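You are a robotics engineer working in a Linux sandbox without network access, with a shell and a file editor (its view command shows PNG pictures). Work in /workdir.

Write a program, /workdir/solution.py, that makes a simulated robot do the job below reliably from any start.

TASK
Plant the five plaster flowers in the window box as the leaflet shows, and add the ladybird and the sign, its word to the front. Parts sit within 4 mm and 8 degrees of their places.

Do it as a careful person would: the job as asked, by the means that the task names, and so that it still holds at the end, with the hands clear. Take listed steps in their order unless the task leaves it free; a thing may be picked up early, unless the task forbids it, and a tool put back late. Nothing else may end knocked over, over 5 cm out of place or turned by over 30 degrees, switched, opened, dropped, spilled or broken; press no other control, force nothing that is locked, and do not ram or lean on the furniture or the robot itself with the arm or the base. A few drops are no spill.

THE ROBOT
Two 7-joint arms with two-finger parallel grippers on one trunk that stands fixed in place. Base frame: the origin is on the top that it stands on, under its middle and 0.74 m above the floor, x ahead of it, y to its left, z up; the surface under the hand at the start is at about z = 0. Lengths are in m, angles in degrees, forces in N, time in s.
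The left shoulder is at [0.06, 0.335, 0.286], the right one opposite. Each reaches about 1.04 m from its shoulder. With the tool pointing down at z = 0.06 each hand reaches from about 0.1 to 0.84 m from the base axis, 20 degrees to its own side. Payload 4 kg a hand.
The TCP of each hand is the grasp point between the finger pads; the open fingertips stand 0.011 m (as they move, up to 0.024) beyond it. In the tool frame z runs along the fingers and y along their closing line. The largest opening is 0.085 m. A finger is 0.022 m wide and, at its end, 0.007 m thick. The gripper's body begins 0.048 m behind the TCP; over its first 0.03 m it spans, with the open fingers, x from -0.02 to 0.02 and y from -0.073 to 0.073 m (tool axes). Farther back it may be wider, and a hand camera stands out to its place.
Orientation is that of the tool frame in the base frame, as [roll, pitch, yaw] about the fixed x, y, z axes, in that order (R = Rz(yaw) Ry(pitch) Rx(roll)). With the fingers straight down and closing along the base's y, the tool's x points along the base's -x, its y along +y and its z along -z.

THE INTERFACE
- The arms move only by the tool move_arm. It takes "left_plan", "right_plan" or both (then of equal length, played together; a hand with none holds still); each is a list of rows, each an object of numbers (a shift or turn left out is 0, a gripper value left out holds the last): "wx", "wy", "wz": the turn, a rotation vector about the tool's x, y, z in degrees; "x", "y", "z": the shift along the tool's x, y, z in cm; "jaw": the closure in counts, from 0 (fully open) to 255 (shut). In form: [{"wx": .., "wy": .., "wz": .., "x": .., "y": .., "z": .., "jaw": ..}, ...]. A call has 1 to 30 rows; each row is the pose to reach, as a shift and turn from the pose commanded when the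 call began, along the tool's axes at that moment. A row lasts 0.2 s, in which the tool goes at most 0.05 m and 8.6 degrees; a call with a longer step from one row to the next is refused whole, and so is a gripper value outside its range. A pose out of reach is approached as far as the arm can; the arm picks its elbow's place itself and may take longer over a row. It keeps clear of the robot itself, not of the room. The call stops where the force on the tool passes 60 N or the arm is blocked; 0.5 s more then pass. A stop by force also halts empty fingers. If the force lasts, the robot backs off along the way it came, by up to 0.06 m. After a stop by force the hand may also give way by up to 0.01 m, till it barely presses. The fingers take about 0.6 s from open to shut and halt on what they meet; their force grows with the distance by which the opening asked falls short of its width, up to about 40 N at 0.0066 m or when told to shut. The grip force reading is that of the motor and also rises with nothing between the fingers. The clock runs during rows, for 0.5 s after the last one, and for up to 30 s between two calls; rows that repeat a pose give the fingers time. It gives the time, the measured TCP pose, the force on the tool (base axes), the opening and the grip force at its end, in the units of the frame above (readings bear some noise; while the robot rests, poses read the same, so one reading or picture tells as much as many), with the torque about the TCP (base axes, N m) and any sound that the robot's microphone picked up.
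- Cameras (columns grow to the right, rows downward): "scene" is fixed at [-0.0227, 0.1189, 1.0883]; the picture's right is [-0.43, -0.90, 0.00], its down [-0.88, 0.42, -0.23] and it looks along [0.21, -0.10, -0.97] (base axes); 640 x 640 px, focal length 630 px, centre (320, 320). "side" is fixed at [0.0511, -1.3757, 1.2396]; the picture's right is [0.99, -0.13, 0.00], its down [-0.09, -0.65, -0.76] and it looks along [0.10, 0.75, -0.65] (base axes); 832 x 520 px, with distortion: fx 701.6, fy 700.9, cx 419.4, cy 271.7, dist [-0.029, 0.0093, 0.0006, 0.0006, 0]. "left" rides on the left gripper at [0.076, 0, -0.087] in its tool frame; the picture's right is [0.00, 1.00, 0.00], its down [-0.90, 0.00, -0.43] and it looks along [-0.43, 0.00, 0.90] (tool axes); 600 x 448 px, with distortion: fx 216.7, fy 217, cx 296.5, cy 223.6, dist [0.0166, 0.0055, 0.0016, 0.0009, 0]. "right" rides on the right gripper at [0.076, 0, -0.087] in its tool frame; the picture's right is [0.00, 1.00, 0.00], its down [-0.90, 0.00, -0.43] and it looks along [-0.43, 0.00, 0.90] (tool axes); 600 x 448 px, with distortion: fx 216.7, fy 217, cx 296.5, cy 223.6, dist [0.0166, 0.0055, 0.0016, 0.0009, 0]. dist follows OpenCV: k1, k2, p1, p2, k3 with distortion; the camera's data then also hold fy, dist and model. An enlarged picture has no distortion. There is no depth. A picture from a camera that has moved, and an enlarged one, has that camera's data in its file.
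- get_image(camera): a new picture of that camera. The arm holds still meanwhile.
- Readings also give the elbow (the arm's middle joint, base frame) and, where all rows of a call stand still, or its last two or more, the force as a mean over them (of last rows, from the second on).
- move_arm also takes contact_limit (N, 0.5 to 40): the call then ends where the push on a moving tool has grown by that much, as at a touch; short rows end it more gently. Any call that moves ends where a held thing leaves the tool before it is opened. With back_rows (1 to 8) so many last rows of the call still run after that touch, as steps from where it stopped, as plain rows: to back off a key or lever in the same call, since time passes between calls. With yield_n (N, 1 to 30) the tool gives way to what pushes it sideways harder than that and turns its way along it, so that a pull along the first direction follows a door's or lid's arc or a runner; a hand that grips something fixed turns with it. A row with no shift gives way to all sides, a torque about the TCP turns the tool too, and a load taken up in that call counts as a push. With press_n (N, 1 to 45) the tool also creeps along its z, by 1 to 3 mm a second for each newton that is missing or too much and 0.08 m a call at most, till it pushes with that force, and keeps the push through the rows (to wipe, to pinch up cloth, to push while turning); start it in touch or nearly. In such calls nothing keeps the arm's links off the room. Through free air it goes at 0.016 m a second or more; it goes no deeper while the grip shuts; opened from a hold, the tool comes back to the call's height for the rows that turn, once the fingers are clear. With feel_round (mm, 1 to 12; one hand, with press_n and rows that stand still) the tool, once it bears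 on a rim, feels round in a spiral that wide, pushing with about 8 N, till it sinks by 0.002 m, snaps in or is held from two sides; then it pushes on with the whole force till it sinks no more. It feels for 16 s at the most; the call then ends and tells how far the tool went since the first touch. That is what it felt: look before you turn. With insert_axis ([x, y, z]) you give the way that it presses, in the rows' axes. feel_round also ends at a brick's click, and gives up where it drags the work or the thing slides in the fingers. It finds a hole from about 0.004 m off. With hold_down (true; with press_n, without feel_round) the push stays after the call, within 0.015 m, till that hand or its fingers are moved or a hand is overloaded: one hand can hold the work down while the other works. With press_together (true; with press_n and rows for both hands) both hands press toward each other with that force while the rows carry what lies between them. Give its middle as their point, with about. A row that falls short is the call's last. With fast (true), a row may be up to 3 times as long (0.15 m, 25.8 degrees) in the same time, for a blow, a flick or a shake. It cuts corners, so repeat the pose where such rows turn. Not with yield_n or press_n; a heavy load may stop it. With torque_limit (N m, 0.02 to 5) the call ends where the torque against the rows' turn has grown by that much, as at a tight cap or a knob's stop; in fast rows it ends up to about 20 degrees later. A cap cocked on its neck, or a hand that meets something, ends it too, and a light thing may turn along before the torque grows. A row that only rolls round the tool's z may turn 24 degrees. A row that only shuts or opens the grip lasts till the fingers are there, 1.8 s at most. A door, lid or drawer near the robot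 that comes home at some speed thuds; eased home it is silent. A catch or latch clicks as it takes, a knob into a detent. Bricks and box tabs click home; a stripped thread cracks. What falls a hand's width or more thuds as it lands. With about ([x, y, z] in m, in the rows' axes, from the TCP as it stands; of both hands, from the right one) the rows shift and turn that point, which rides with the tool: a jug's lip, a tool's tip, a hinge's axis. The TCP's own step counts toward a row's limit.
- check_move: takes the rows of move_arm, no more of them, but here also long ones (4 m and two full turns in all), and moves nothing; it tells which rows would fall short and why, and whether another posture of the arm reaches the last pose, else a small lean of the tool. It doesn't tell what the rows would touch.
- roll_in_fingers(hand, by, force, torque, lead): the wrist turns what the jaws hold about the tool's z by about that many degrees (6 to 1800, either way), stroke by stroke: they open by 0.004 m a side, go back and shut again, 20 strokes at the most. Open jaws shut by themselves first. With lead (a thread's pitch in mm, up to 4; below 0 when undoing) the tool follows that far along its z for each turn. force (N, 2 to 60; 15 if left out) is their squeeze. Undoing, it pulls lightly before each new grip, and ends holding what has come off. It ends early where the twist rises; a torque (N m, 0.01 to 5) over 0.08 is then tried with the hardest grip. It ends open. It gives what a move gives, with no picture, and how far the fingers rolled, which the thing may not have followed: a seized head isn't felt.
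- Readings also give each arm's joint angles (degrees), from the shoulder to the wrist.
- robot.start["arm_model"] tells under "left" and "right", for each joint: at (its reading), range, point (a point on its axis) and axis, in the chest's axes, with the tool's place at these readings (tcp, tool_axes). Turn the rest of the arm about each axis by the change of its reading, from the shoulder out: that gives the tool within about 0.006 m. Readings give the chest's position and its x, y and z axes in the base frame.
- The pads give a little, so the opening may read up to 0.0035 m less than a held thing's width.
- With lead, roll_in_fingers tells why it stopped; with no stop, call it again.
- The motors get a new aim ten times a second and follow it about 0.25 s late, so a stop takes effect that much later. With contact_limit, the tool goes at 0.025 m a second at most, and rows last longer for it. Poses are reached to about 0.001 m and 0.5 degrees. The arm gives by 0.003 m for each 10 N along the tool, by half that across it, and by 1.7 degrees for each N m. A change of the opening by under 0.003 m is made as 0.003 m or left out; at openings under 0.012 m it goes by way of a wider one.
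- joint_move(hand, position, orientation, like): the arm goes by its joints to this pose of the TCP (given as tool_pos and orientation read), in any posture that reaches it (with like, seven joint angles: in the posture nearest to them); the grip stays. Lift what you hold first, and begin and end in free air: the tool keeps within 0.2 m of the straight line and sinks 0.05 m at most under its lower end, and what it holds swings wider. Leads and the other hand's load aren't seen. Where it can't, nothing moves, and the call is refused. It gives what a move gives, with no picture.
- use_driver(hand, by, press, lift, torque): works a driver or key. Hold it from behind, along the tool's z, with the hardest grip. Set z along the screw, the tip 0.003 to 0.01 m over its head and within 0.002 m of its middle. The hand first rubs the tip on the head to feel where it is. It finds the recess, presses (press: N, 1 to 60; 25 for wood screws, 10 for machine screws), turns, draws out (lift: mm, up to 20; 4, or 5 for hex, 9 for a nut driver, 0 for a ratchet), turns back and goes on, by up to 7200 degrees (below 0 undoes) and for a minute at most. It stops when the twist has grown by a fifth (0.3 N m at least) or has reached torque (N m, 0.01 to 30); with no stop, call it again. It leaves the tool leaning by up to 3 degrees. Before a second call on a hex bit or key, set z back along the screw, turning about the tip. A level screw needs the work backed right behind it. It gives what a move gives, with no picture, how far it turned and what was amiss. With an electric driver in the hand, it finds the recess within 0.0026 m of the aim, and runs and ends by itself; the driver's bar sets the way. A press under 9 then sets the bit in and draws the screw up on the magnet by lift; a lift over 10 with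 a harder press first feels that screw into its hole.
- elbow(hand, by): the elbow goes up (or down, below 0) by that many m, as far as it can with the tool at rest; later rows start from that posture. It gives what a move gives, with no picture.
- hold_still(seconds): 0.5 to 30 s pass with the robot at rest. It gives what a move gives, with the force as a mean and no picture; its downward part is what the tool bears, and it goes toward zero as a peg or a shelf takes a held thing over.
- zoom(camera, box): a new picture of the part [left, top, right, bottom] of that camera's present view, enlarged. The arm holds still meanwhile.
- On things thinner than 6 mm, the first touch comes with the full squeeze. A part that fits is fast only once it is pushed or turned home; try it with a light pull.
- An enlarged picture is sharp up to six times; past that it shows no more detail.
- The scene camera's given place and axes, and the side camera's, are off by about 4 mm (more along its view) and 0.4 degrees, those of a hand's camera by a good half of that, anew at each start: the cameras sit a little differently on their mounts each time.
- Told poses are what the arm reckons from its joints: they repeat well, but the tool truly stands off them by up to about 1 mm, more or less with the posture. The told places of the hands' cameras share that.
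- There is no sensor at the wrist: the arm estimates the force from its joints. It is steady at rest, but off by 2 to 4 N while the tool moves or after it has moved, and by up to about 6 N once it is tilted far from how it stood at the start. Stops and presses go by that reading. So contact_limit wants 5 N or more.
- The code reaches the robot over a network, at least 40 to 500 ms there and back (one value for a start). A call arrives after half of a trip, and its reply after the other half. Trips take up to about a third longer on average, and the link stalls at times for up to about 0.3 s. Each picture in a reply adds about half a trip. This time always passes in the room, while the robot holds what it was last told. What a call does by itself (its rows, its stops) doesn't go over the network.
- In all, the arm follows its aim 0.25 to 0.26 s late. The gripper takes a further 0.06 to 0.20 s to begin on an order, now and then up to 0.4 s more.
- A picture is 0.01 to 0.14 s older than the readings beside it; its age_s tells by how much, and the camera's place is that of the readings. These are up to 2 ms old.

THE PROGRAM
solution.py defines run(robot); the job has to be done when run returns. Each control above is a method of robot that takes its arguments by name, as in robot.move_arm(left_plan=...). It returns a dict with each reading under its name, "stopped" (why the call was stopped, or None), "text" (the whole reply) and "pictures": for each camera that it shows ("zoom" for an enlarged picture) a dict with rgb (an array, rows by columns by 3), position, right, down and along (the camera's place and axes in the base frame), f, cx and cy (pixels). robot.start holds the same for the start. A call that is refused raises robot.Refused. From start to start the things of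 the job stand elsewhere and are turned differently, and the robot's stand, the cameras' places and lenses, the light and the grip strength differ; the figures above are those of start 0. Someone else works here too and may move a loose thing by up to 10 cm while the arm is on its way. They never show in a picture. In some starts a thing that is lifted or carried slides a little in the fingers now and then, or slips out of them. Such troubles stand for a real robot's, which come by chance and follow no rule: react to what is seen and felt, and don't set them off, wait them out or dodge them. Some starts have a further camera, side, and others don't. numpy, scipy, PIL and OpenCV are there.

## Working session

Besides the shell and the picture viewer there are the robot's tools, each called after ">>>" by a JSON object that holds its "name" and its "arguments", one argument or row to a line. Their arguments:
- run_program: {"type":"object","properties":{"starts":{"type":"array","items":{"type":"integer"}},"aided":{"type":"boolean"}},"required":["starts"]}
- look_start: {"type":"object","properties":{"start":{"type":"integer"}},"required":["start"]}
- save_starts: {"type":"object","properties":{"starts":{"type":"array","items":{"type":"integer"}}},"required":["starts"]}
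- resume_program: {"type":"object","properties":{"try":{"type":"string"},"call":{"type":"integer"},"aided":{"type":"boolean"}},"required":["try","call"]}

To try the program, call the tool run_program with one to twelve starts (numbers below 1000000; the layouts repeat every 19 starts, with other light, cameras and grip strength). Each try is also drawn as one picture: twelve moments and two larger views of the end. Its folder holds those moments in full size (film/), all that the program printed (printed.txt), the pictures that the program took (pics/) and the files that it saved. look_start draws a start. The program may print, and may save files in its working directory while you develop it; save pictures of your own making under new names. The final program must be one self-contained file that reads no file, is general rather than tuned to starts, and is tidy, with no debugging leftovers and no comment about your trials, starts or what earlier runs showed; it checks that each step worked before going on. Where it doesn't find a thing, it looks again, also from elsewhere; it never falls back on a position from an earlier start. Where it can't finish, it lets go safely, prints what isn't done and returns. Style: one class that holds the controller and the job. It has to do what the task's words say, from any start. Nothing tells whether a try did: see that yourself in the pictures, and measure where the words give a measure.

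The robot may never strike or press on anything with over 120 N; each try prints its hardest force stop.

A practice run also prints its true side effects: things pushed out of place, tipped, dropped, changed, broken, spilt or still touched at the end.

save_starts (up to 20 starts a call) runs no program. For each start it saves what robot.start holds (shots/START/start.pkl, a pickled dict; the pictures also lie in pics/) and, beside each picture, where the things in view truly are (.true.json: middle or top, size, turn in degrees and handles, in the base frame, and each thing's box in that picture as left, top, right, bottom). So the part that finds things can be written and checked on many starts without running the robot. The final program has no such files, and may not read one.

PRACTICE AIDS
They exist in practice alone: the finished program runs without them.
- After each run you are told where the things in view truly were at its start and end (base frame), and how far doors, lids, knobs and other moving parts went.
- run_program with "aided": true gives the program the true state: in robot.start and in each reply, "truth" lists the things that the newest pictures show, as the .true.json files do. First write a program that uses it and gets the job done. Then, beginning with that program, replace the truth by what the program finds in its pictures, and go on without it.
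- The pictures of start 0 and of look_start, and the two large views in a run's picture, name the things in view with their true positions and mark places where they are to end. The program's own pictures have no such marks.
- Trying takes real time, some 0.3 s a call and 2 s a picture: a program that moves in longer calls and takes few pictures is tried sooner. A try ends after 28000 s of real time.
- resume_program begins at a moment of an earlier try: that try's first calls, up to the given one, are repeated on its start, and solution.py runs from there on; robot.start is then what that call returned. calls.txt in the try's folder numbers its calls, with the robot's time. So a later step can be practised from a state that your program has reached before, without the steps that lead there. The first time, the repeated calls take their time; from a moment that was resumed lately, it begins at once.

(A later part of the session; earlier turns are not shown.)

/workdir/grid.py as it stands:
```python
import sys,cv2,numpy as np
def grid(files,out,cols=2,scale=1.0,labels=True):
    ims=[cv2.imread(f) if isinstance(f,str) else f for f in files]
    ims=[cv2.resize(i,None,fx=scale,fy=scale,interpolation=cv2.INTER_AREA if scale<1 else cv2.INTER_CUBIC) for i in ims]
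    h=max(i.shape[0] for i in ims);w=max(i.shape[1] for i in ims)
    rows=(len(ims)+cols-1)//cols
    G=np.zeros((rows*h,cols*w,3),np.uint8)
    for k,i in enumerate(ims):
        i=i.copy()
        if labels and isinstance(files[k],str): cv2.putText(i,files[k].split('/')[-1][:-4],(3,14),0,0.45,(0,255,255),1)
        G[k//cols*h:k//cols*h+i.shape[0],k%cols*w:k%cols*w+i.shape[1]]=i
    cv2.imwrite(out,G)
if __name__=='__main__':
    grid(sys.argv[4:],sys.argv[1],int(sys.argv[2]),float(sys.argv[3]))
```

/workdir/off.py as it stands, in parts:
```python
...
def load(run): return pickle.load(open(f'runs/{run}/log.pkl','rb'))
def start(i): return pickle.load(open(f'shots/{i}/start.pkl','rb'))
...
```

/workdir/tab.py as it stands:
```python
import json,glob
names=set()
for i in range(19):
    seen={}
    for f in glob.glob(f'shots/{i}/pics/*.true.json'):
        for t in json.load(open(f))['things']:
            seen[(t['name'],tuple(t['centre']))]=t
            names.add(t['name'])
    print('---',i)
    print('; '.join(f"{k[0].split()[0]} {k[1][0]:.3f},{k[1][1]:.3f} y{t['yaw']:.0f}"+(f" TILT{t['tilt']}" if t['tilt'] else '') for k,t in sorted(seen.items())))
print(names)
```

```bash
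cd /workdir && python tab.py && cat start0/pics/000_scene.json && ls start0/pics && python - <<'E'
import pickle
s=pickle.load(open('shots/0/start.pkl','rb'))
print(s.keys()); print(s['arm_model']); print(s['text'][:1500])
E
```

```text
--- 0
blue 0.137,-0.161 y169; leaf 0.088,0.124 y-165; leaf 0.204,0.143 y6; leaf 0.263,-0.300 y-90; leaf 0.351,0.306 y-163; leaf 0.433,-0.261 y177; long 0.466,0.229 y-87; medium 0.416,0.227 y-87; medium 0.469,0.160 y-87; pink 0.442,-0.317 y15; plaster 0.319,-0.056 y-85; purple 0.543,-0.322 y13; red 0.143,-0.409 y-28; short 0.373,0.190 y-87; short 0.419,0.157 y-87; yellow 0.477,-0.196 y-93
--- 1
blue 0.237,-0.312 y-164; leaf 0.011,-0.094 y46; leaf 0.078,0.118 y-27; leaf 0.085,-0.030 y112; leaf 0.410,-0.160 y91; leaf 0.422,0.102 y150; long 0.348,0.332 y-68; medium 0.302,0.313 y-68; medium 0.374,0.267 y-68; pink 0.282,-0.233 y-168; plaster 0.304,-0.020 y-89; purple 0.192,-0.219 y-124; red 0.171,-0.408 y110; short 0.273,0.264 y-68; short 0.328,0.248 y-68; yellow 0.173,-0.073 y-116
--- 2
blue 0.459,-0.193 y-142; leaf 0.075,0.208 y-60; leaf 0.199,0.172 y-88; leaf 0.217,-0.036 y-63; leaf 0.458,0.187 y-132; leaf 0.463,-0.087 y-99; long 0.417,0.397 y-91; medium 0.367,0.398 y-91; medium 0.416,0.327 y-91; pink 0.248,0.157 y-81; plaster 0.345,0.092 y-89; purple 0.574,-0.250 y-142; red 0.094,-0.036 y79; short 0.322,0.364 y-91; short 0.366,0.328 y-91; yellow 0.366,-0.140 y-135
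--- 3
blue 0.243,-0.307 y105; leaf 0.162,-0.095 y-88; leaf 0.229,0.024 y168; leaf 0.380,-0.452 y-165; leaf 0.465,-0.180 y45; leaf 0.474,-0.081 y-98; long 0.322,0.223 y-112; medium 0.275,0.241 y-112; medium 0.296,0.158 y-112; pink 0.146,-0.169 y123; plaster 0.356,-0.084 y-91; purple 0.512,-0.363 y-32; red 0.153,-0.276 y155; short 0.220,0.225 y-112; short 0.249,0.176 y-112; yellow 0.241,-0.237 y173
--- 4
blue 0.520,-0.240 y-76; leaf 0.071,0.203 y119; leaf 0.178,-0.315 y146; leaf 0.215,0.298 y-174; leaf 0.439,-0.258 y-43; leaf 0.478,0.134 y104; long 0.436,0.394 y-76; medium 0.388,0.382 y-76; medium 0.454,0.326 y-76; pink 0.148,0.009 y-54; plaster 0.375,0.032 y-95; purple 0.449,-0.351 y143; red 0.402,-0.170 y124; short 0.353,0.336 y-76; short 0.405,0.314 y-76; yellow 0.230,-0.214 y-69
--- 5
blue 0.040,-0.126 y-133; leaf -0.026,0.167 y-93; leaf 0.044,-0.219 y-172; leaf 0.376,-0.287 y-42; leaf 0.383,-0.133 y139; leaf 0.383,0.121 y8; long 0.320,0.334 y-79; medium 0.271,0.324 y-79; medium 0.334,0.265 y-79; pink 0.256,-0.331 y-168; plaster 0.242,0.005 y-88; purple 0.371,-0.007 y-142; red 0.320,-0.413 y133; short 0.234,0.281 y-79; short 0.285,0.256 y-79; yellow 0.141,-0.204 y104
--- 6
blue 0.471,-0.316 y57; leaf 0.164,0.153 y-32; leaf 0.165,-0.077 y-128; leaf 0.234,-0.259 y31; leaf 0.474,0.133 y165; leaf 0.480,0.028 y19; long 0.407,0.374 y-79; medium 0.358,0.365 y-79; medium 0.420,0.305 y-79; pink 0.586,-0.282 y-94; plaster 0.365,0.036 y-91; purple 0.408,-0.195 y173; red 0.220,-0.178 y139; short 0.320,0.322 y-79; short 0.371,0.296 y-79; yellow 0.155,0.036 y-17
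--- 7
blue 0.477,-0.282 y135; leaf 0.123,0.212 y15; leaf 0.202,0.043 y151; leaf 0.400,-0.235 y145; leaf 0.470,-0.001 y9; leaf 0.474,-0.225 y174; long 0.407,0.342 y-90; medium 0.357,0.342 y-90; medium 0.407,0.272 y-90; pink 0.326,-0.194 y-48; plaster 0.312,0.049 y87; purple 0.484,-0.126 y57; red 0.204,-0.269 y-99; short 0.312,0.307 y-90; short 0.357,0.272 y-90; yellow 0.070,-0.206 y-61
--- 8
blue 0.415,-0.276 y-119; leaf 0.089,-0.090 y88; leaf 0.127,0.064 y130; leaf 0.207,-0.207 y-49; leaf 0.309,-0.277 y-173; leaf 0.440,-0.070 y-135; long 0.395,0.233 y-96; medium 0.345,0.239 y-96; medium 0.387,0.164 y-96; pink 0.472,-0.362 y116; plaster 0.315,-0.052 y-91; purple 0.185,-0.395 y37; red 0.346,-0.427 y-125; short 0.297,0.209 y-96; short 0.338,0.169 y-96; yellow 0.263,-0.381 y14
--- 9
blue 0.375,-0.192 y172; leaf 0.112,-0.131 y104; leaf 0.147,0.126 y-121; leaf 0.168,0.298 y-103; leaf 0.302,-0.178 y39; leaf 0.421,0.144 y-172; long 0.391,0.407 y-77; medium 0.342,0.396 y-77; medium 0.407,0.339 y-77; pink 0.417,-0.019 y118; plaster 0.299,0.092 y-88; purple 0.392,-0.275 y-126; red 0.133,0.007 y-65; short 0.306,0.352 y-77; short 0.358,0.328 y-77; yellow 0.256,-0.107 y-67
--- 10
blue 0.268,-0.287 y5; leaf 0.118,-0.072 y-25; leaf 0.139,0.100 y113; leaf 0.205,0.313 y-112; leaf 0.210,0.025 y-92; leaf 0.470,-0.015 y39; long 0.443,0.441 y-73; medium 0.395,0.427 y-73; medium 0.464,0.374 y-73; pink 0.089,-0.165 y-14; plaster 0.336,0.082 y-83; purple 0.452,-0.153 y38; red 0.382,-0.237 y168; short 0.362,0.380 y-73; short 0.416,0.360 y-73; yellow 0.183,-0.297 y-135
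--- 11
blue 0.255,-0.275 y-91; leaf 0.063,-0.122 y73; leaf 0.092,0.020 y-122; leaf 0.102,0.127 y103; leaf 0.486,0.082 y30; leaf 0.553,-0.222 y-24; long 0.378,0.344 y-97; medium 0.328,0.350 y-97; medium 0.369,0.274 y-97; pink 0.169,0.058 y41; plaster 0.330,0.049 y-84; purple 0.403,-0.171 y88; red 0.222,-0.186 y163; short 0.279,0.321 y-97; short 0.319,0.280 y-97; yellow 0.342,-0.262 y170
--- 12
blue 0.219,-0.321 y24; leaf 0.098,-0.049 y64; leaf 0.146,0.024 y-90; leaf 0.164,0.157 y11; leaf 0.209,-0.162 y-155; leaf 0.478,-0.317 y115; long 0.405,0.336 y-87; medium 0.355,0.333 y-87; medium 0.410,0.266 y-87; pink 0.556,-0.324 y172; plaster 0.331,0.018 y-90; purple 0.353,-0.212 y171; red 0.606,-0.192 y70; short 0.313,0.296 y-87; short 0.360,0.263 y-87; yellow 0.137,-0.237 y-179
--- 13
blue 0.479,-0.069 y-137; leaf 0.148,0.083 y-173; leaf 0.228,0.198 y132; leaf 0.234,-0.204 y100; leaf 0.459,0.119 y-133; leaf 0.487,0.024 y57; long 0.373,0.362 y-89; medium 0.323,0.361 y-89; medium 0.374,0.292 y-89; pink 0.397,-0.338 y94; plaster 0.343,0.041 y-88; purple 0.406,-0.273 y-14; red 0.129,-0.029 y9; short 0.278,0.325 y-89; short 0.324,0.291 y-89; yellow 0.079,-0.233 y129
--- 14
blue 0.123,0.015 y-146; leaf 0.051,0.459 y165; leaf 0.076,-0.068 y132; leaf 0.174,0.299 y-63; leaf 0.404,0.228 y-65; leaf 0.421,-0.077 y150; long 0.390,0.494 y-116; medium 0.345,0.516 y-116; medium 0.359,0.431 y-116; pink 0.042,0.226 y140; plaster 0.294,0.152 y-87; purple 0.421,0.081 y-83; red 0.429,0.014 y44; short 0.289,0.505 y-116; short 0.314,0.453 y-116; yellow 0.066,0.136 y-48
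--- 15
blue 0.116,-0.125 y-32; leaf 0.086,0.122 y-142; leaf 0.137,-0.028 y144; leaf 0.199,0.231 y-161; leaf 0.228,0.109 y110; leaf 0.481,-0.122 y89; long 0.435,0.426 y-100; medium 0.386,0.435 y-100; medium 0.423,0.357 y-100; pink 0.535,-0.175 y76; plaster 0.353,0.074 y96; purple 0.602,-0.120 y-154; red 0.365,-0.239 y34; short 0.335,0.408 y-100; short 0.374,0.366 y-100; yellow 0.234,-0.249 y76
--- 16
blue 0.437,-0.306 y-167; leaf 0.106,-0.007 y-72; leaf 0.221,-0.030 y-39; leaf 0.223,0.112 y-51; leaf 0.452,-0.030 y-67; leaf 0.468,0.156 y59; long 0.375,0.312 y-83; medium 0.326,0.306 y-83; medium 0.384,0.243 y-83; pink 0.170,-0.182 y-110; plaster 0.355,-0.009 y-92; purple 0.297,-0.416 y154; red 0.035,-0.110 y100; short 0.285,0.265 y-83; short 0.335,0.236 y-83; yellow 0.346,-0.221 y-116
--- 17
blue 0.189,0.135 y85; leaf 0.087,0.199 y174; leaf 0.097,0.036 y97; leaf 0.199,0.256 y-169; leaf 0.408,-0.269 y50; leaf 0.472,-0.043 y-102; long 0.489,0.334 y-99; medium 0.440,0.342 y-99; medium 0.477,0.265 y-99; pink 0.492,-0.208 y-123; plaster 0.312,0.053 y93; purple 0.245,-0.141 y15; red 0.266,-0.324 y-117; short 0.389,0.315 y-99; short 0.428,0.273 y-99; yellow 0.458,0.048 y118
--- 18
blue 0.121,-0.230 y27; leaf 0.121,0.184 y170; leaf 0.160,-0.069 y-171; leaf 0.238,-0.023 y-119; leaf 0.374,-0.321 y86; leaf 0.374,-0.153 y108; long 0.391,0.401 y-66; medium 0.345,0.381 y-66; medium 0.419,0.337 y-66; pink 0.227,0.113 y63; plaster 0.350,0.048 y-92; purple 0.464,-0.134 y54; red 0.437,-0.296 y-122; short 0.318,0.331 y-66; short 0.373,0.317 y-66; yellow 0.218,-0.130 y158
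{'red rose head', 'plaster planter', 'yellow daisy head', 'long stem', 'pink daisy head', 'medium stem', 'short stem', 'leaf pair', 'purple bud head', 'blue star flower head'}
{"position": [-0.0227, 0.1189, 1.0883], "right": [-0.4301, -0.9028, 0.0], "down": [-0.8782, 0.4184, -0.2318], "along": [0.2093, -0.0997, -0.9728], "f": 629.7, "cx": 320.0, "cy": 320.0, "age_s": 0.072}000_left.json
000_left.png
000_right.json
000_right.png
000_scene.json
000_scene.png
000_side.json
000_side.png
dict_keys(['stopped', 'text', 'time', 'left_tool_pos', 'left_orientation', 'left_wrist_force', 'left_ft_torque', 'left_width', 'left_grasp_force', 'left_joint angles', 'left_elbow', 'right_tool_pos', 'right_orientation', 'right_wrist_force', 'right_ft_torque', 'right_width', 'right_grasp_force', 'right_joint angles', 'right_elbow', 'chest position', 'chest axes', 'pictures', 'arm_model'])
{'left': {'at': [0.22, 5.55, -15.98, 97.62, 1.56, 77.03, 163.5], 'range': [[-175.0, 175.0], [-126.0, 126.0], [-175.0, 175.0], [2.0, 145.0], [-175.0, 175.0], [-117.0, 117.0], [-175.0, 175.0]], 'point': [[0.06, 0.33, -0.1283], [0.06, 0.3354, 0.0], [0.0804, 0.3417, 0.2094], [0.0989, 0.3355, 0.419], [0.2919, 0.2717, 0.3725], [0.3909, 0.2422, 0.3488], [0.3909, 0.242, 0.1813]], 'axis': [[0.0, 0.0, -1.0], [0.0039, 1.0, 0.0], [0.0966, -0.0004, 0.9953], [0.2778, 0.9603, -0.0266], [0.9345, -0.2766, -0.224], [0.2838, 0.9589, 0.0], [0.0004, -0.0001, -1.0]], 'slides': [False, False, False, False, False, False, False], 'tcp': [0.391, 0.242, 0.0393], 'tool_axes': [[-1.0, -0.0003, -0.0004], [-0.0003, 1.0, -0.0001], [0.0004, -0.0001, -1.0]]}, 'right': {'at': [-5.07, 18.56, -42.31, 83.35, 12.48, 82.83, 142.69], 'range': [[-175.0, 175.0], [-126.0, 126.0], [-175.0, 175.0], [2.0, 145.0], [-175.0, 175.0], [-117.0, 117.0], [-175.0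, 175.0]], 'point': [[0.06, -0.33, -0.1283], [0.0595, -0.3354, 0.0], [0.1257, -0.3476, 0.1995], [0.1887, -0.3485, 0.4003], [0.3496, -0.2181, 0.3758], [0.4331, -0.1543, 0.3627], [0.4331, -0.1541, 0.1952]], 'axis': [[0.0, 0.0, 1.0], [0.0884, 0.9961, 0.0], [-0.317, 0.0281, -0.948], [-0.5703, 0.7931, 0.2142], [-0.7894, -0.6012, 0.1241], [-0.6059, 0.7956, -0.0001], [-0.0006, -0.0003, 1.0]], 'slides': [False, False, False, False, False, False, False], 'tcp': [0.4332, -0.1541, 0.0532], 'tool_axes': [[-1.0, 0.0004, -0.0006], [0.0004, 1.0, 0.0003], [0.0006, 0.0003, -1.0]]}}
time: 0.0
left_tool_pos: [0.391, 0.2418, 0.3251]
left_orientation: [180.0, 0.0, 180.0]
left_wrist_force: [0.0, 0.0, 0.0]
left_ft_torque: [0.0, 0.0, 0.0]
left_width: 0.0852
left_grasp_force: 0.0
left_joint angles: [0.2, 5.5, -16.0, 97.6, 1.6, 77.0, 163.5]
left_elbow: [0.0991, 0.335, 0.7051]
right_tool_pos: [0.4332, -0.1542, 0.3388]
right_orientation: [180.0, 0.0, -180.0]
right_wrist_force: [0.0, 0.0, 0.0]
right_ft_torque: [0.0, 0.0, 0.0]
right_width: 0.0852
right_grasp_force: 0.1
right_joint angles: [-5.1, 18.6, -42.3, 83.4, 12.5, 82.8, 142.7]
right_elbow: [0.1889, -0.3481, 0.6859]
chest position: [0.0001, -0.0001, 0.286]
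chest axes: [[1.0, 0.0, 0.0], [0.0, 1.0, 0.0], [0.0, 0.0, 1.0]]
```

View /workdir/start0/pics/000_scene.png

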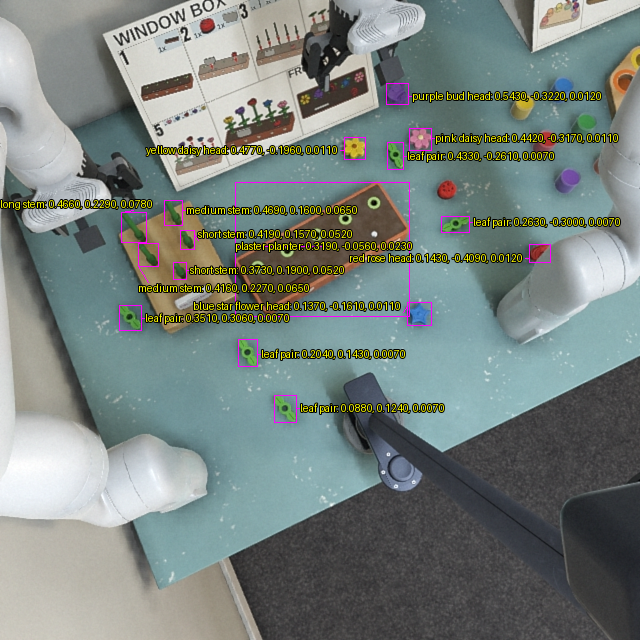

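```bash
cd /workdir && python a2.py >/dev/null && ls v | head -50
```

```text
a.png
b.png
c.png
m0.png
m1.png
m2.png
m3.png
m4.png
```

View /workdir/v/a.png

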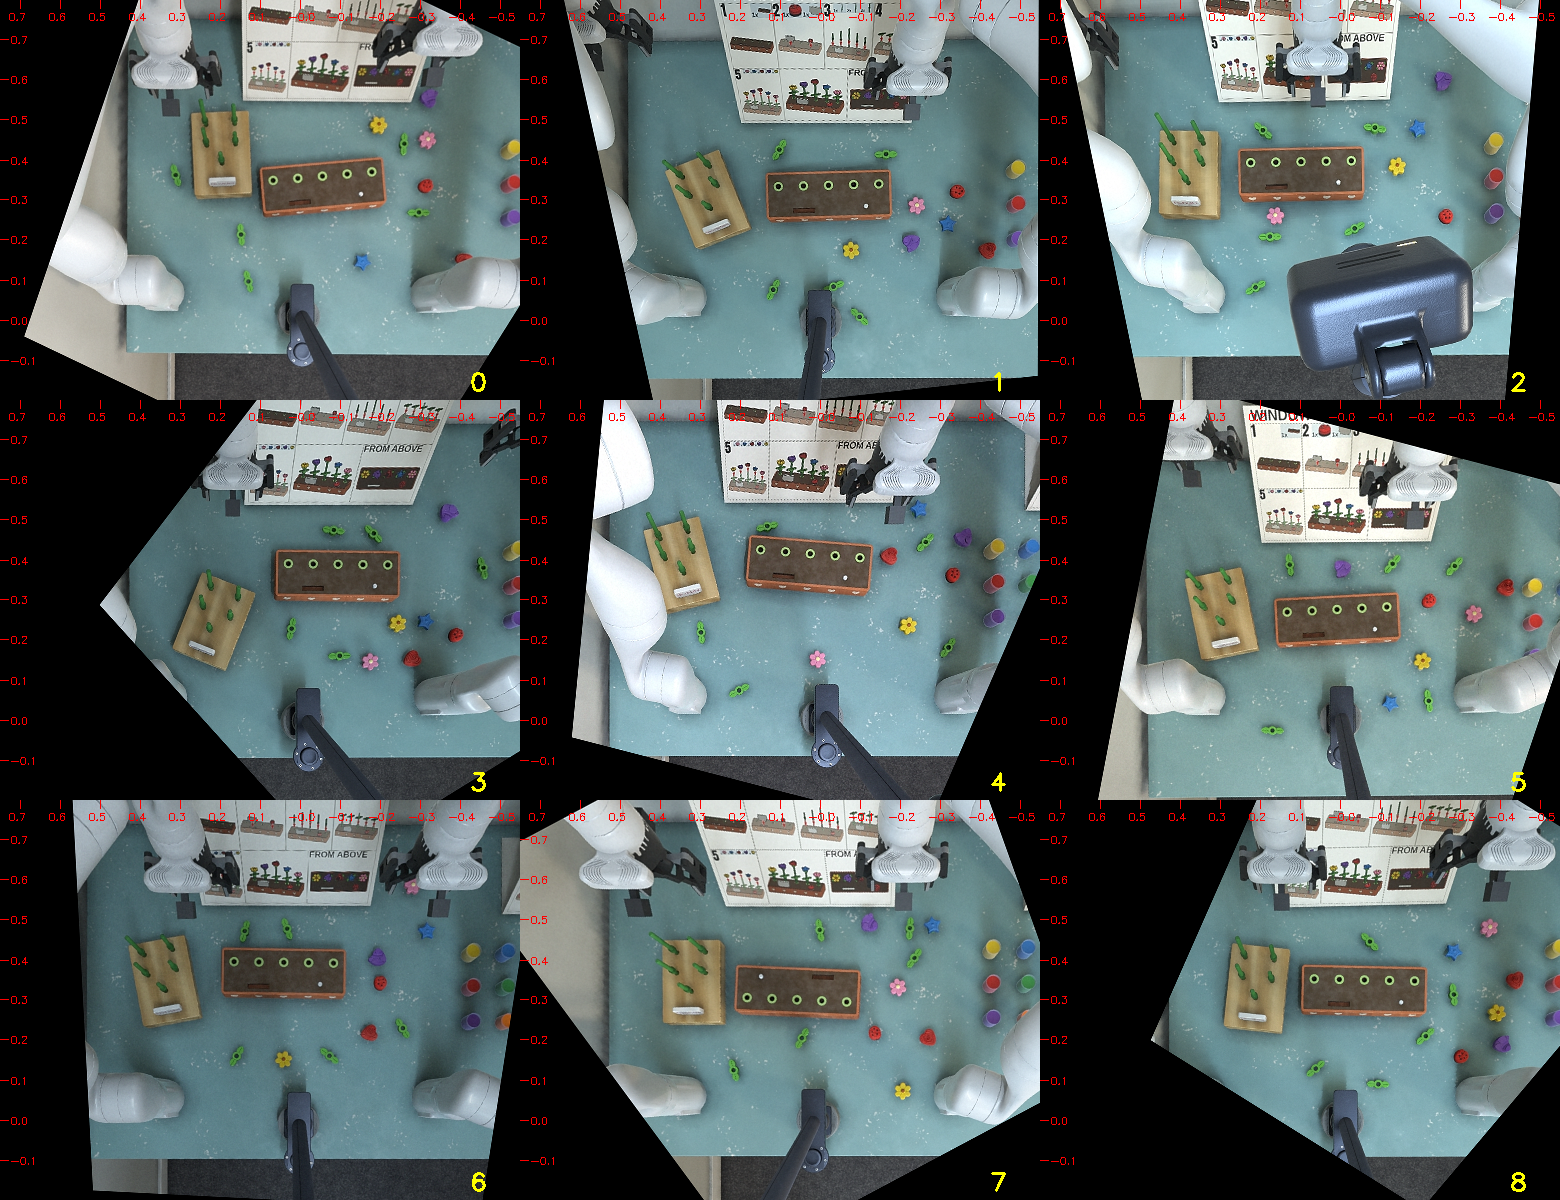

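View /workdir/v/b.png

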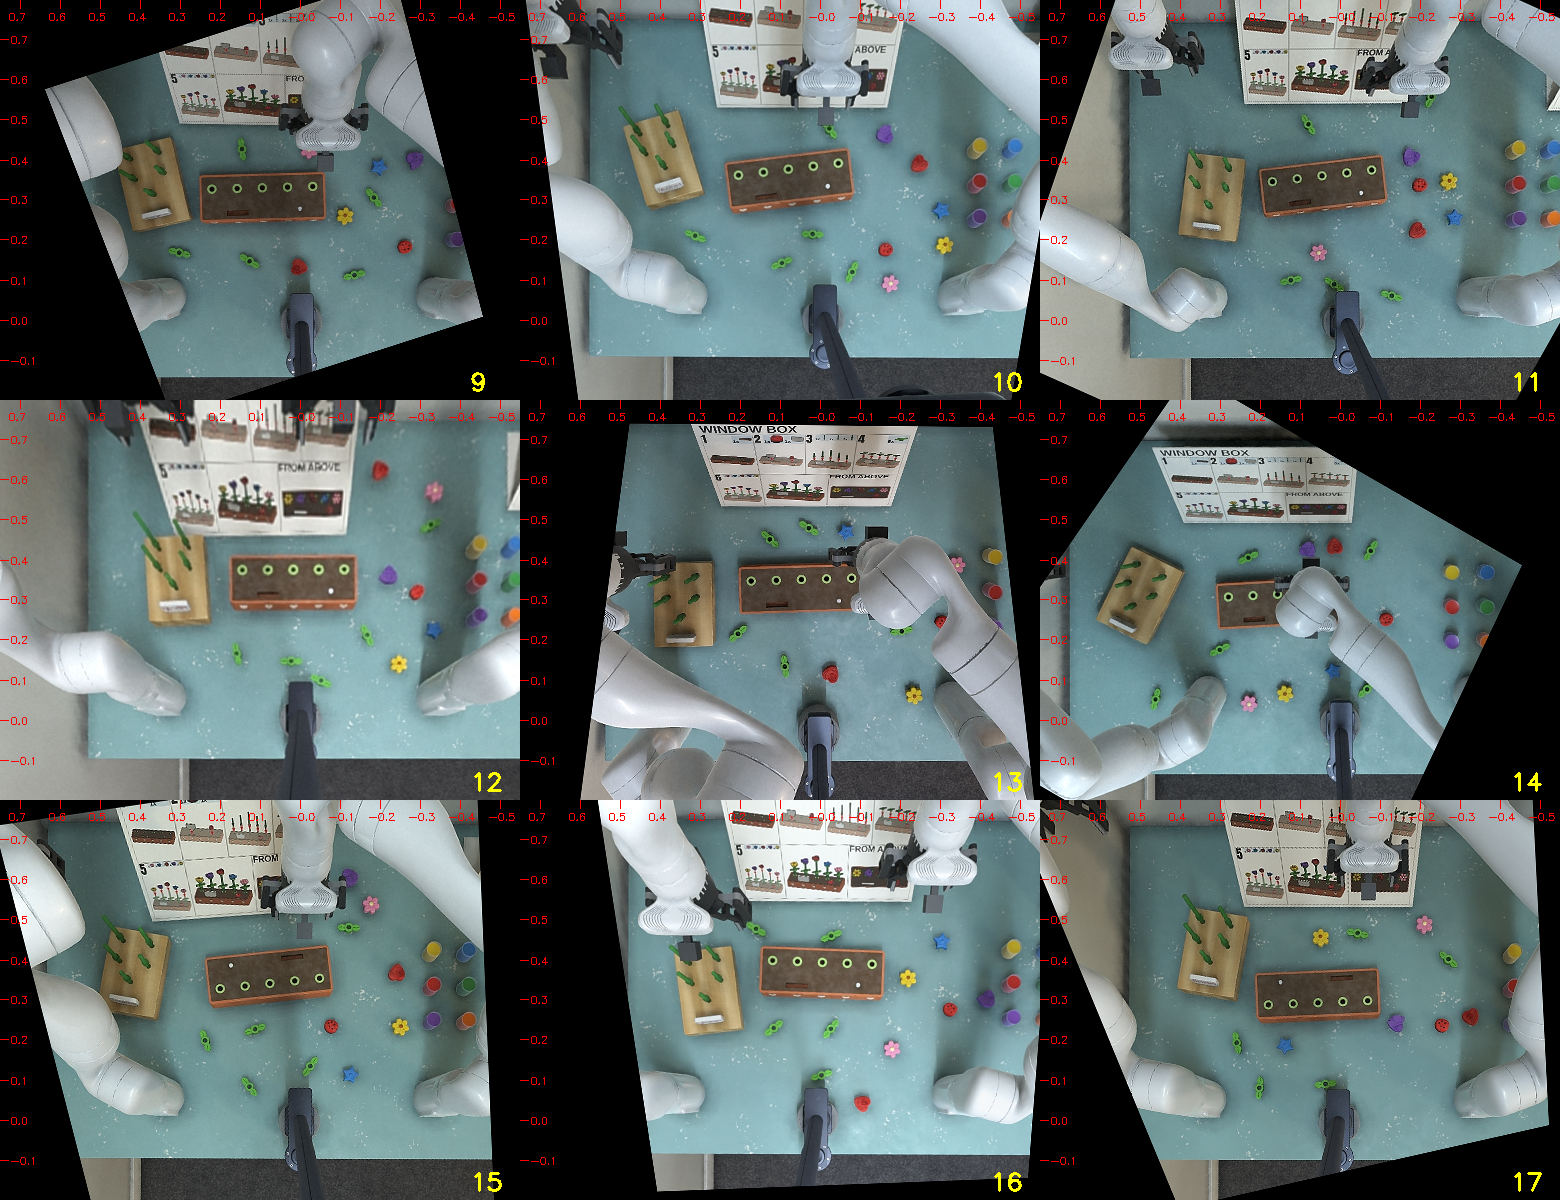

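```bash
cd /workdir && ls runs/006_start14 runs/006_start14/pics | head -30; head -c 600 runs/006_start14/calls.txt; df -h /workdir | tail -1; python - <<'E'
from off import *
L=load('004_start6')
for l in L[:6]:
    p=l['pic']; print(l['tag'],p['rgb'].shape,{k:v for k,v in p.items() if k!='rgb'}); print('  ',l['st']['right_tool_pos'],l['st']['right_orientation'])
print([ (l['tag'],l['hand']) for l in L])
print([ (l['tag'],l['hand']) for l in load('005_start14')])
print([ (l['tag'],l['hand']) for l in load('006_start14')])
E
cat runs/006_start14/printed.txt | head -20 | cut -c1-250
```

```text
runs/006_start14:
calls.txt
film
film.png
log.pkl
pics
printed.txt
solution.py

runs/006_start14/pics:
105_side.json
105_side.png
110_zoom.json
110_zoom.png
113_zoom.json
113_zoom.png
119_zoom.json
119_zoom.png
120_zoom.json
120_zoom.png
122_zoom.json
122_zoom.png
123_zoom.json
123_zoom.png
124_zoom.json
124_zoom.png
136_zoom.json
136_zoom.png
138_zoom.json
138_zoom.png
1 4.2 s move_arm
2 6.2 s move_arm
3 6.3 s zoom
4 9.9 s move_arm
5 10.0 s zoom
6 13.6 s move_arm
7 13.7 s zoom
8 15.5 s move_arm
9 15.6 s zoom
10 19.6 s move_arm
11 19.7 s zoom
12 23.3 s move_arm
13 23.4 s zoom
14 23.5 s zoom
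15 23.6 s zoom
16 28.4 s move_arm
17 30.8 s move_arm
18 30.9 s get_image
19 31.0 s zoom
20 35.2 s move_arm
21 40.6 s move_arm
22 40.6 s zoom
23 42.5 s move_arm
24 42.5 s zoom
25 45.6 s move_arm
26 45.6 s zoom
27 48.3 s move_arm
28 48.3 s zoom
29 50.2 s move_arm
30 50.2 s zoom
31 53.2 s move_arm
32 53.3 s zoom
33 56.3 s move_arm
34 56.4 s zoom
35 61.2 s move_arm
36 65.6 s m/dev/vda        252G  1.8G   80G   3% /
scene (640, 640, 3) {'position': array([0.058, 0.019, 1.085]), 'right': array([-0.051, -0.999,  0.   ]), 'down': array([-0.976,  0.05 , -0.214]), 'along': array([ 0.214, -0.011, -0.977]), 'f': 662.2, 'cx': 320.0, 'cy': 320.0, 'age_s': 0.064}
   [0.3799, -0.1506, 0.2806] [180.0, 0.1, 89.9]
cal (448, 600, 3) {'position': array([0.395, 0.037, 0.246]), 'right': array([ 0.002, -1.   , -0.001]), 'down': array([-0.904, -0.002,  0.428]), 'along': array([-0.428,  0.001, -0.904]), 'f': 216.7, 'cx': 296.5, 'cy': 223.6, 'fy': 217.0, 'dist': array([0.017, 0.005, 0.002, 0.001, 0.   ]), 'model': 'radial', 'age_s': 0.042}
   [0.3198, 0.0367, 0.1596] [-180.0, -0.2, 0.1]
calz (447, 600, 3) {'position': array([0.395, 0.037, 0.246]), 'right': array([ 0.002, -1.   , -0.001]), 'down': array([-0.904, -0.002,  0.428]), 'along': array([-0.428,  0.001, -0.904]), 'f': 295.4, 'cx': 299.7, 'cy': 298.9, 'age_s': 0.019}
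   [0.3198, 0.0367, 0.1596] [-180.0, -0.2, 0.1]
cal (448, 600, 3) {'position': array([0.365, 0.066, 0.246]), 'right': array([ 1.   , -0.003, -0.003]), 'down': array([-0.001, -0.902,  0.432]), 'along': array([-0.004, -0.432, -0.902]), 'f': 216.7, 'cx': 296.5, 'cy': 223.6, 'fy': 217.0, 'dist': array([0.017, 0.005, 0.002, 0.001, 0.   ]), 'model': 'radial', 'age_s': 0.049}
   [0.3647, -0.0094, 0.1602] [-179.9, 0.1, 89.9]
calz (447, 600, 3) {'position': array([0.365, 0.066, 0.246]), 'right': array([ 1.   , -0.003, -0.003]), 'down': array([-0.001, -0.902,  0.432]), 'along': array([-0.004, -0.432, -0.902]), 'f': 296.2, 'cx': 300.4, 'cy': 299.7, 'age_s': 0.046}
   [0.3647, -0.0094, 0.1602] [-179.9, 0.1, 89.9]
cal (448, 600, 3) {'position': array([0.334, 0.036, 0.246]), 'right': array([-0.002,  1.   ,  0.003]), 'down': array([0.905, 0.   , 0.426]), 'along': array([ 0.426,  0.004, -0.905]), 'f': 216.7, 'cx': 296.5, 'cy': 223.6, 'fy': 217.0, 'dist': array([0.017, 0.005, 0.002, 0.001, 0.   ]), 'model': 'radial', 'age_s': 0.046}
   [0.41, 0.0364, 0.16] [179.8, -0.3, -179.9]
[('scene', 'scene'), ('cal', 'right'), ('calz', 'right'), ('cal', 'right'), ('calz', 'right'), ('cal', 'right'), ('calz', 'right'), ('cal', 'right'), ('calz', 'right'), ('cal', 'right'), ('calz', 'right'), ('cal', 'right'), ('calz', 'right'), ('yellow', 'right'), ('yellow', 'right'), ('yellow', 'right'), ('yellow', 'right'), ('yellow', 'right'), ('yellow', 'right'), ('yellow', 'right'), ('purple', 'right'), ('purple', 'right'), ('purple', 'right'), ('purple', 'right'), ('purple', 'right'), ('purple', 'right'), ('purple', 'right'), ('red', 'right'), ('red', 'right'), ('red', 'right'), ('red', 'right'), ('red', 'right'), ('red', 'right'), ('red', 'right'), ('blue', 'right'), ('blue', 'right'), ('blue', 'right'), ('blue',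 'right'), ('blue', 'right'), ('blue', 'right'), ('blue', 'right')]
[('calright', 'right'), ('calright', 'right'), ('calright', 'right'), ('calright', 'right'), ('calright', 'right'), ('socket', 'right'), ('slot', 'right'), ('peg', 'right'), ('leaflet', 'right'), ('leaflet', 'right'), ('lady', 'right'), ('lady', 'right'), ('lady', 'right'), ('lady', 'right'), ('lady', 'right'), ('lady', 'right'), ('lady', 'right'), ('leaf', 'right'), ('leaf', 'right'), ('leaf', 'right'), ('leaf', 'right'), ('leaf', 'right'), ('leaf', 'right'), ('leaf', 'right'), ('calleft', 'left'), ('calleft', 'left'), ('calleft', 'left'), ('calleft', 'left'), ('calleft', 'left'), ('rack', 'left'), ('sign', 'left'), ('rack', 'left'), ('sign', 'left'), ('rack', 'left'), ('sign', 'left'), ('rack', 'left'), ('sign', 'left'), ('wide', 'right'), ('side', 'side')]
[('stem_pre', 'left'), ('stem_grip', 'left'), ('stem_side', 'right'), ('stem_hand', 'left'), ('stem_side', 'right'), ('stem_side', 'right'), ('stem_side', 'right'), ('sign_pre', 'left'), ('sign_grip', 'left'), ('sign_side', 'right'), ('sign_hand', 'left'), ('sign_side', 'right'), ('sign_under', 'right'), ('leaf_pre', 'left'), ('leaf_grip', 'left'), ('leaf_side', 'right'), ('leaf_hand', 'left'), ('leaf_side', 'right'), ('leaf_under', 'right'), ('purple_pre', 'left'), ('purple_grip', 'left'), ('purple_side', 'right'), ('purple_hand', 'left'), ('purple_side', 'right'), ('purple_under', 'right'), ('red_pre', 'left'), ('red_grip', 'left'), ('red_side', 'right'), ('red_hand', 'left'), ('red_side', 'right'), ('red_under', 'right'), ('blue_pre', 'left'), ('blue_grip', 'left'), ('blue_side', 'right'), ('blue_hand', 'left'), ('blue_side', 'right'), ('blue_under', 'right'), ('yellow_pre', 'left'), ('yellow_grip', 'left'), ('yellow_side', 'right'), ('yellow_hand',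 'left'), ('yellow_side', 'right'), ('yellow_under', 'right'), ('lady_pre', 'left'), ('lady_grip', 'left'), ('lady_side', 'right'), ('lady_hand', 'left'), ('lady_side', 'right'), ('lady_under', 'right')]
tr left t 150.4 [0.359, 0.4307, 0.2382] [179.8, 0.2, 64.0] q [20.1, 6.3, 43.7, 115.1, -5.4, 60.5, -37.9] e [0.1098, 0.3191, 0.7041] F [-0.8, -1.2, 0.5] w 0.0259 0.1 []
tr left t 151.9 [0.3588, 0.4309, 0.1591] [180.0, 0.2, 63.7] q [14.6, 15.5, 41.2, 123.6, -14.4, 45.7, -28.0] e [0.1741, 0.307, 0.6901] F [-0.7, -0.2, 0.8] w 0.0259 0.0 []
go left t 153.5 [0.3591, 0.4311, 0.1183] [-179.8, -0.2, 64.2] q [11.0, 21.0, 37.7, 127.2, -20.5, 37.8, -22.8] e [0.2129, 0.3069, 0.6771] F [-1.2, 0.0, 0.7] w 0.0259 0.1 []
zoom stem_pre [234, 204, 358, 328] 3.63 times; 
jaw left t 154.8 [0.3592, 0.4311, 0.1184] [-179.9, -0.2, 64.2] q [10.9, 20.9, 37.7, 127.2, -20.5, 37.8, -22.8] e [0.2121, 0.307, 0.6769] F [-1.2, -0.1, 0.9] w 0.01 16.7 []
zoom stem_grip [234, 204, 358, 328] 3.63 times; 
go left t 156.7 [0.3591, 0.4313, 0.1687] [-180.0, -0.2, 63.7] q [15.6, 14.0, 41.6, 122.9, -12.5, 47.1, -30.1] e [0.1639, 0.308, 0.693] F [-1.6, -0.5, -0.9] w 0.01 16.9 []
tr left t 158.0 [0.3594, 0.4312, 0.2603] [-179.9, 0.1, 64.2] q [20.3, 4.5, 42.5, 112.1, -3.3, 64.7, -40.7] e [0.0971, 0.324, 0.7051] F [-2.4, -0.7, -0.7] w 0.01 16.8 []
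tr left t 162.6 [0.3296, 0.1091, 0.2205] [179.8, 0.0, -89.8] q [46.8, 11.3, 9.3, 111.1, -2.3, 57.8, 53.3] e [0.1209, 0.2729, 0.6981] F [-0.4, 0.6, -0.1] w 0.01 16.8 []
tr left t 164.0 [0.3301, 0.1103, 0.2044] [-179.7, -0.3, -90.2] q [46.3, 12.2, 9.0, 113.5, -2.5, 54.0, 54.1] e [0.126, 0.2691, 0.697] F [-0.6, 0.7, 1.1] w 0.01 16.8 []
zoom stem_side [209, 36, 380, 206] 2.66 times; 
zoom stem_hand [251, 184, 342, 276] 4.87 times; 
tr left t 167.8 [0.3298, 0.1101, 0.204] [-179.9, 0.4, -0.3] q [59.0, 13.2, 24.5, 113.3, -6.7, 55.2, -30.9] e [0.116, 0.2489, 0.695] F [-0.7, -0.2, 0.5] w 0.01 16.5 []
zoom stem_side [209, 36, 380, 206] 2.66 times; 
zoom stem_side [265, 38, 324, 97] 7.77 times; 
zoom stem_side [271, 109, 318, 156] 9.57 times; 
tr left t 171.1 [0.3297, 0.1306, 0.2596] [-179.7, -0.2, -90.0] q [46.7, 6.5, 11.6, 108.9, -1.4, 64.3, 55.4] e [0.0979, 0.2978, 0.704] F [-0.3, -1.3, 0.2] w 0.01 16.6 []
tr left t 175.7 [0.3576, 0.4307, 0.261] [-180.0, -0.2, 64.0] q [23.6, 4.0, 45.7, 112.6, -3.0, 64.6, -40.7] e [0.0941, 0.323, 0.7051] F [-1.0, -1.2, -0.2] w 0.01 17.1 []
tr left t 177.5 [0.3588, 0.4318, 0.1695] [-179.8, 0.0, 64.2] q [17.1, 14.5, 43.7, 122.7, -13.2, 47.6, -29.6] e [0.1671, 0.3051, 0.6918] F [-1.8, 0.2, 0.6] w 0.01 17.4 []
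go left t 180.2 [0.3593, 0.4303, 0.1183] [179.9, 0.0, 64.2] q [11.5, 21.0, 38.7, 127.3, -21.6, 37.9, -21.6] e [0.213, 0.3062, 0.6771] F [-1.6, -0.2, 1.6] w 0.01 16.5 []
```

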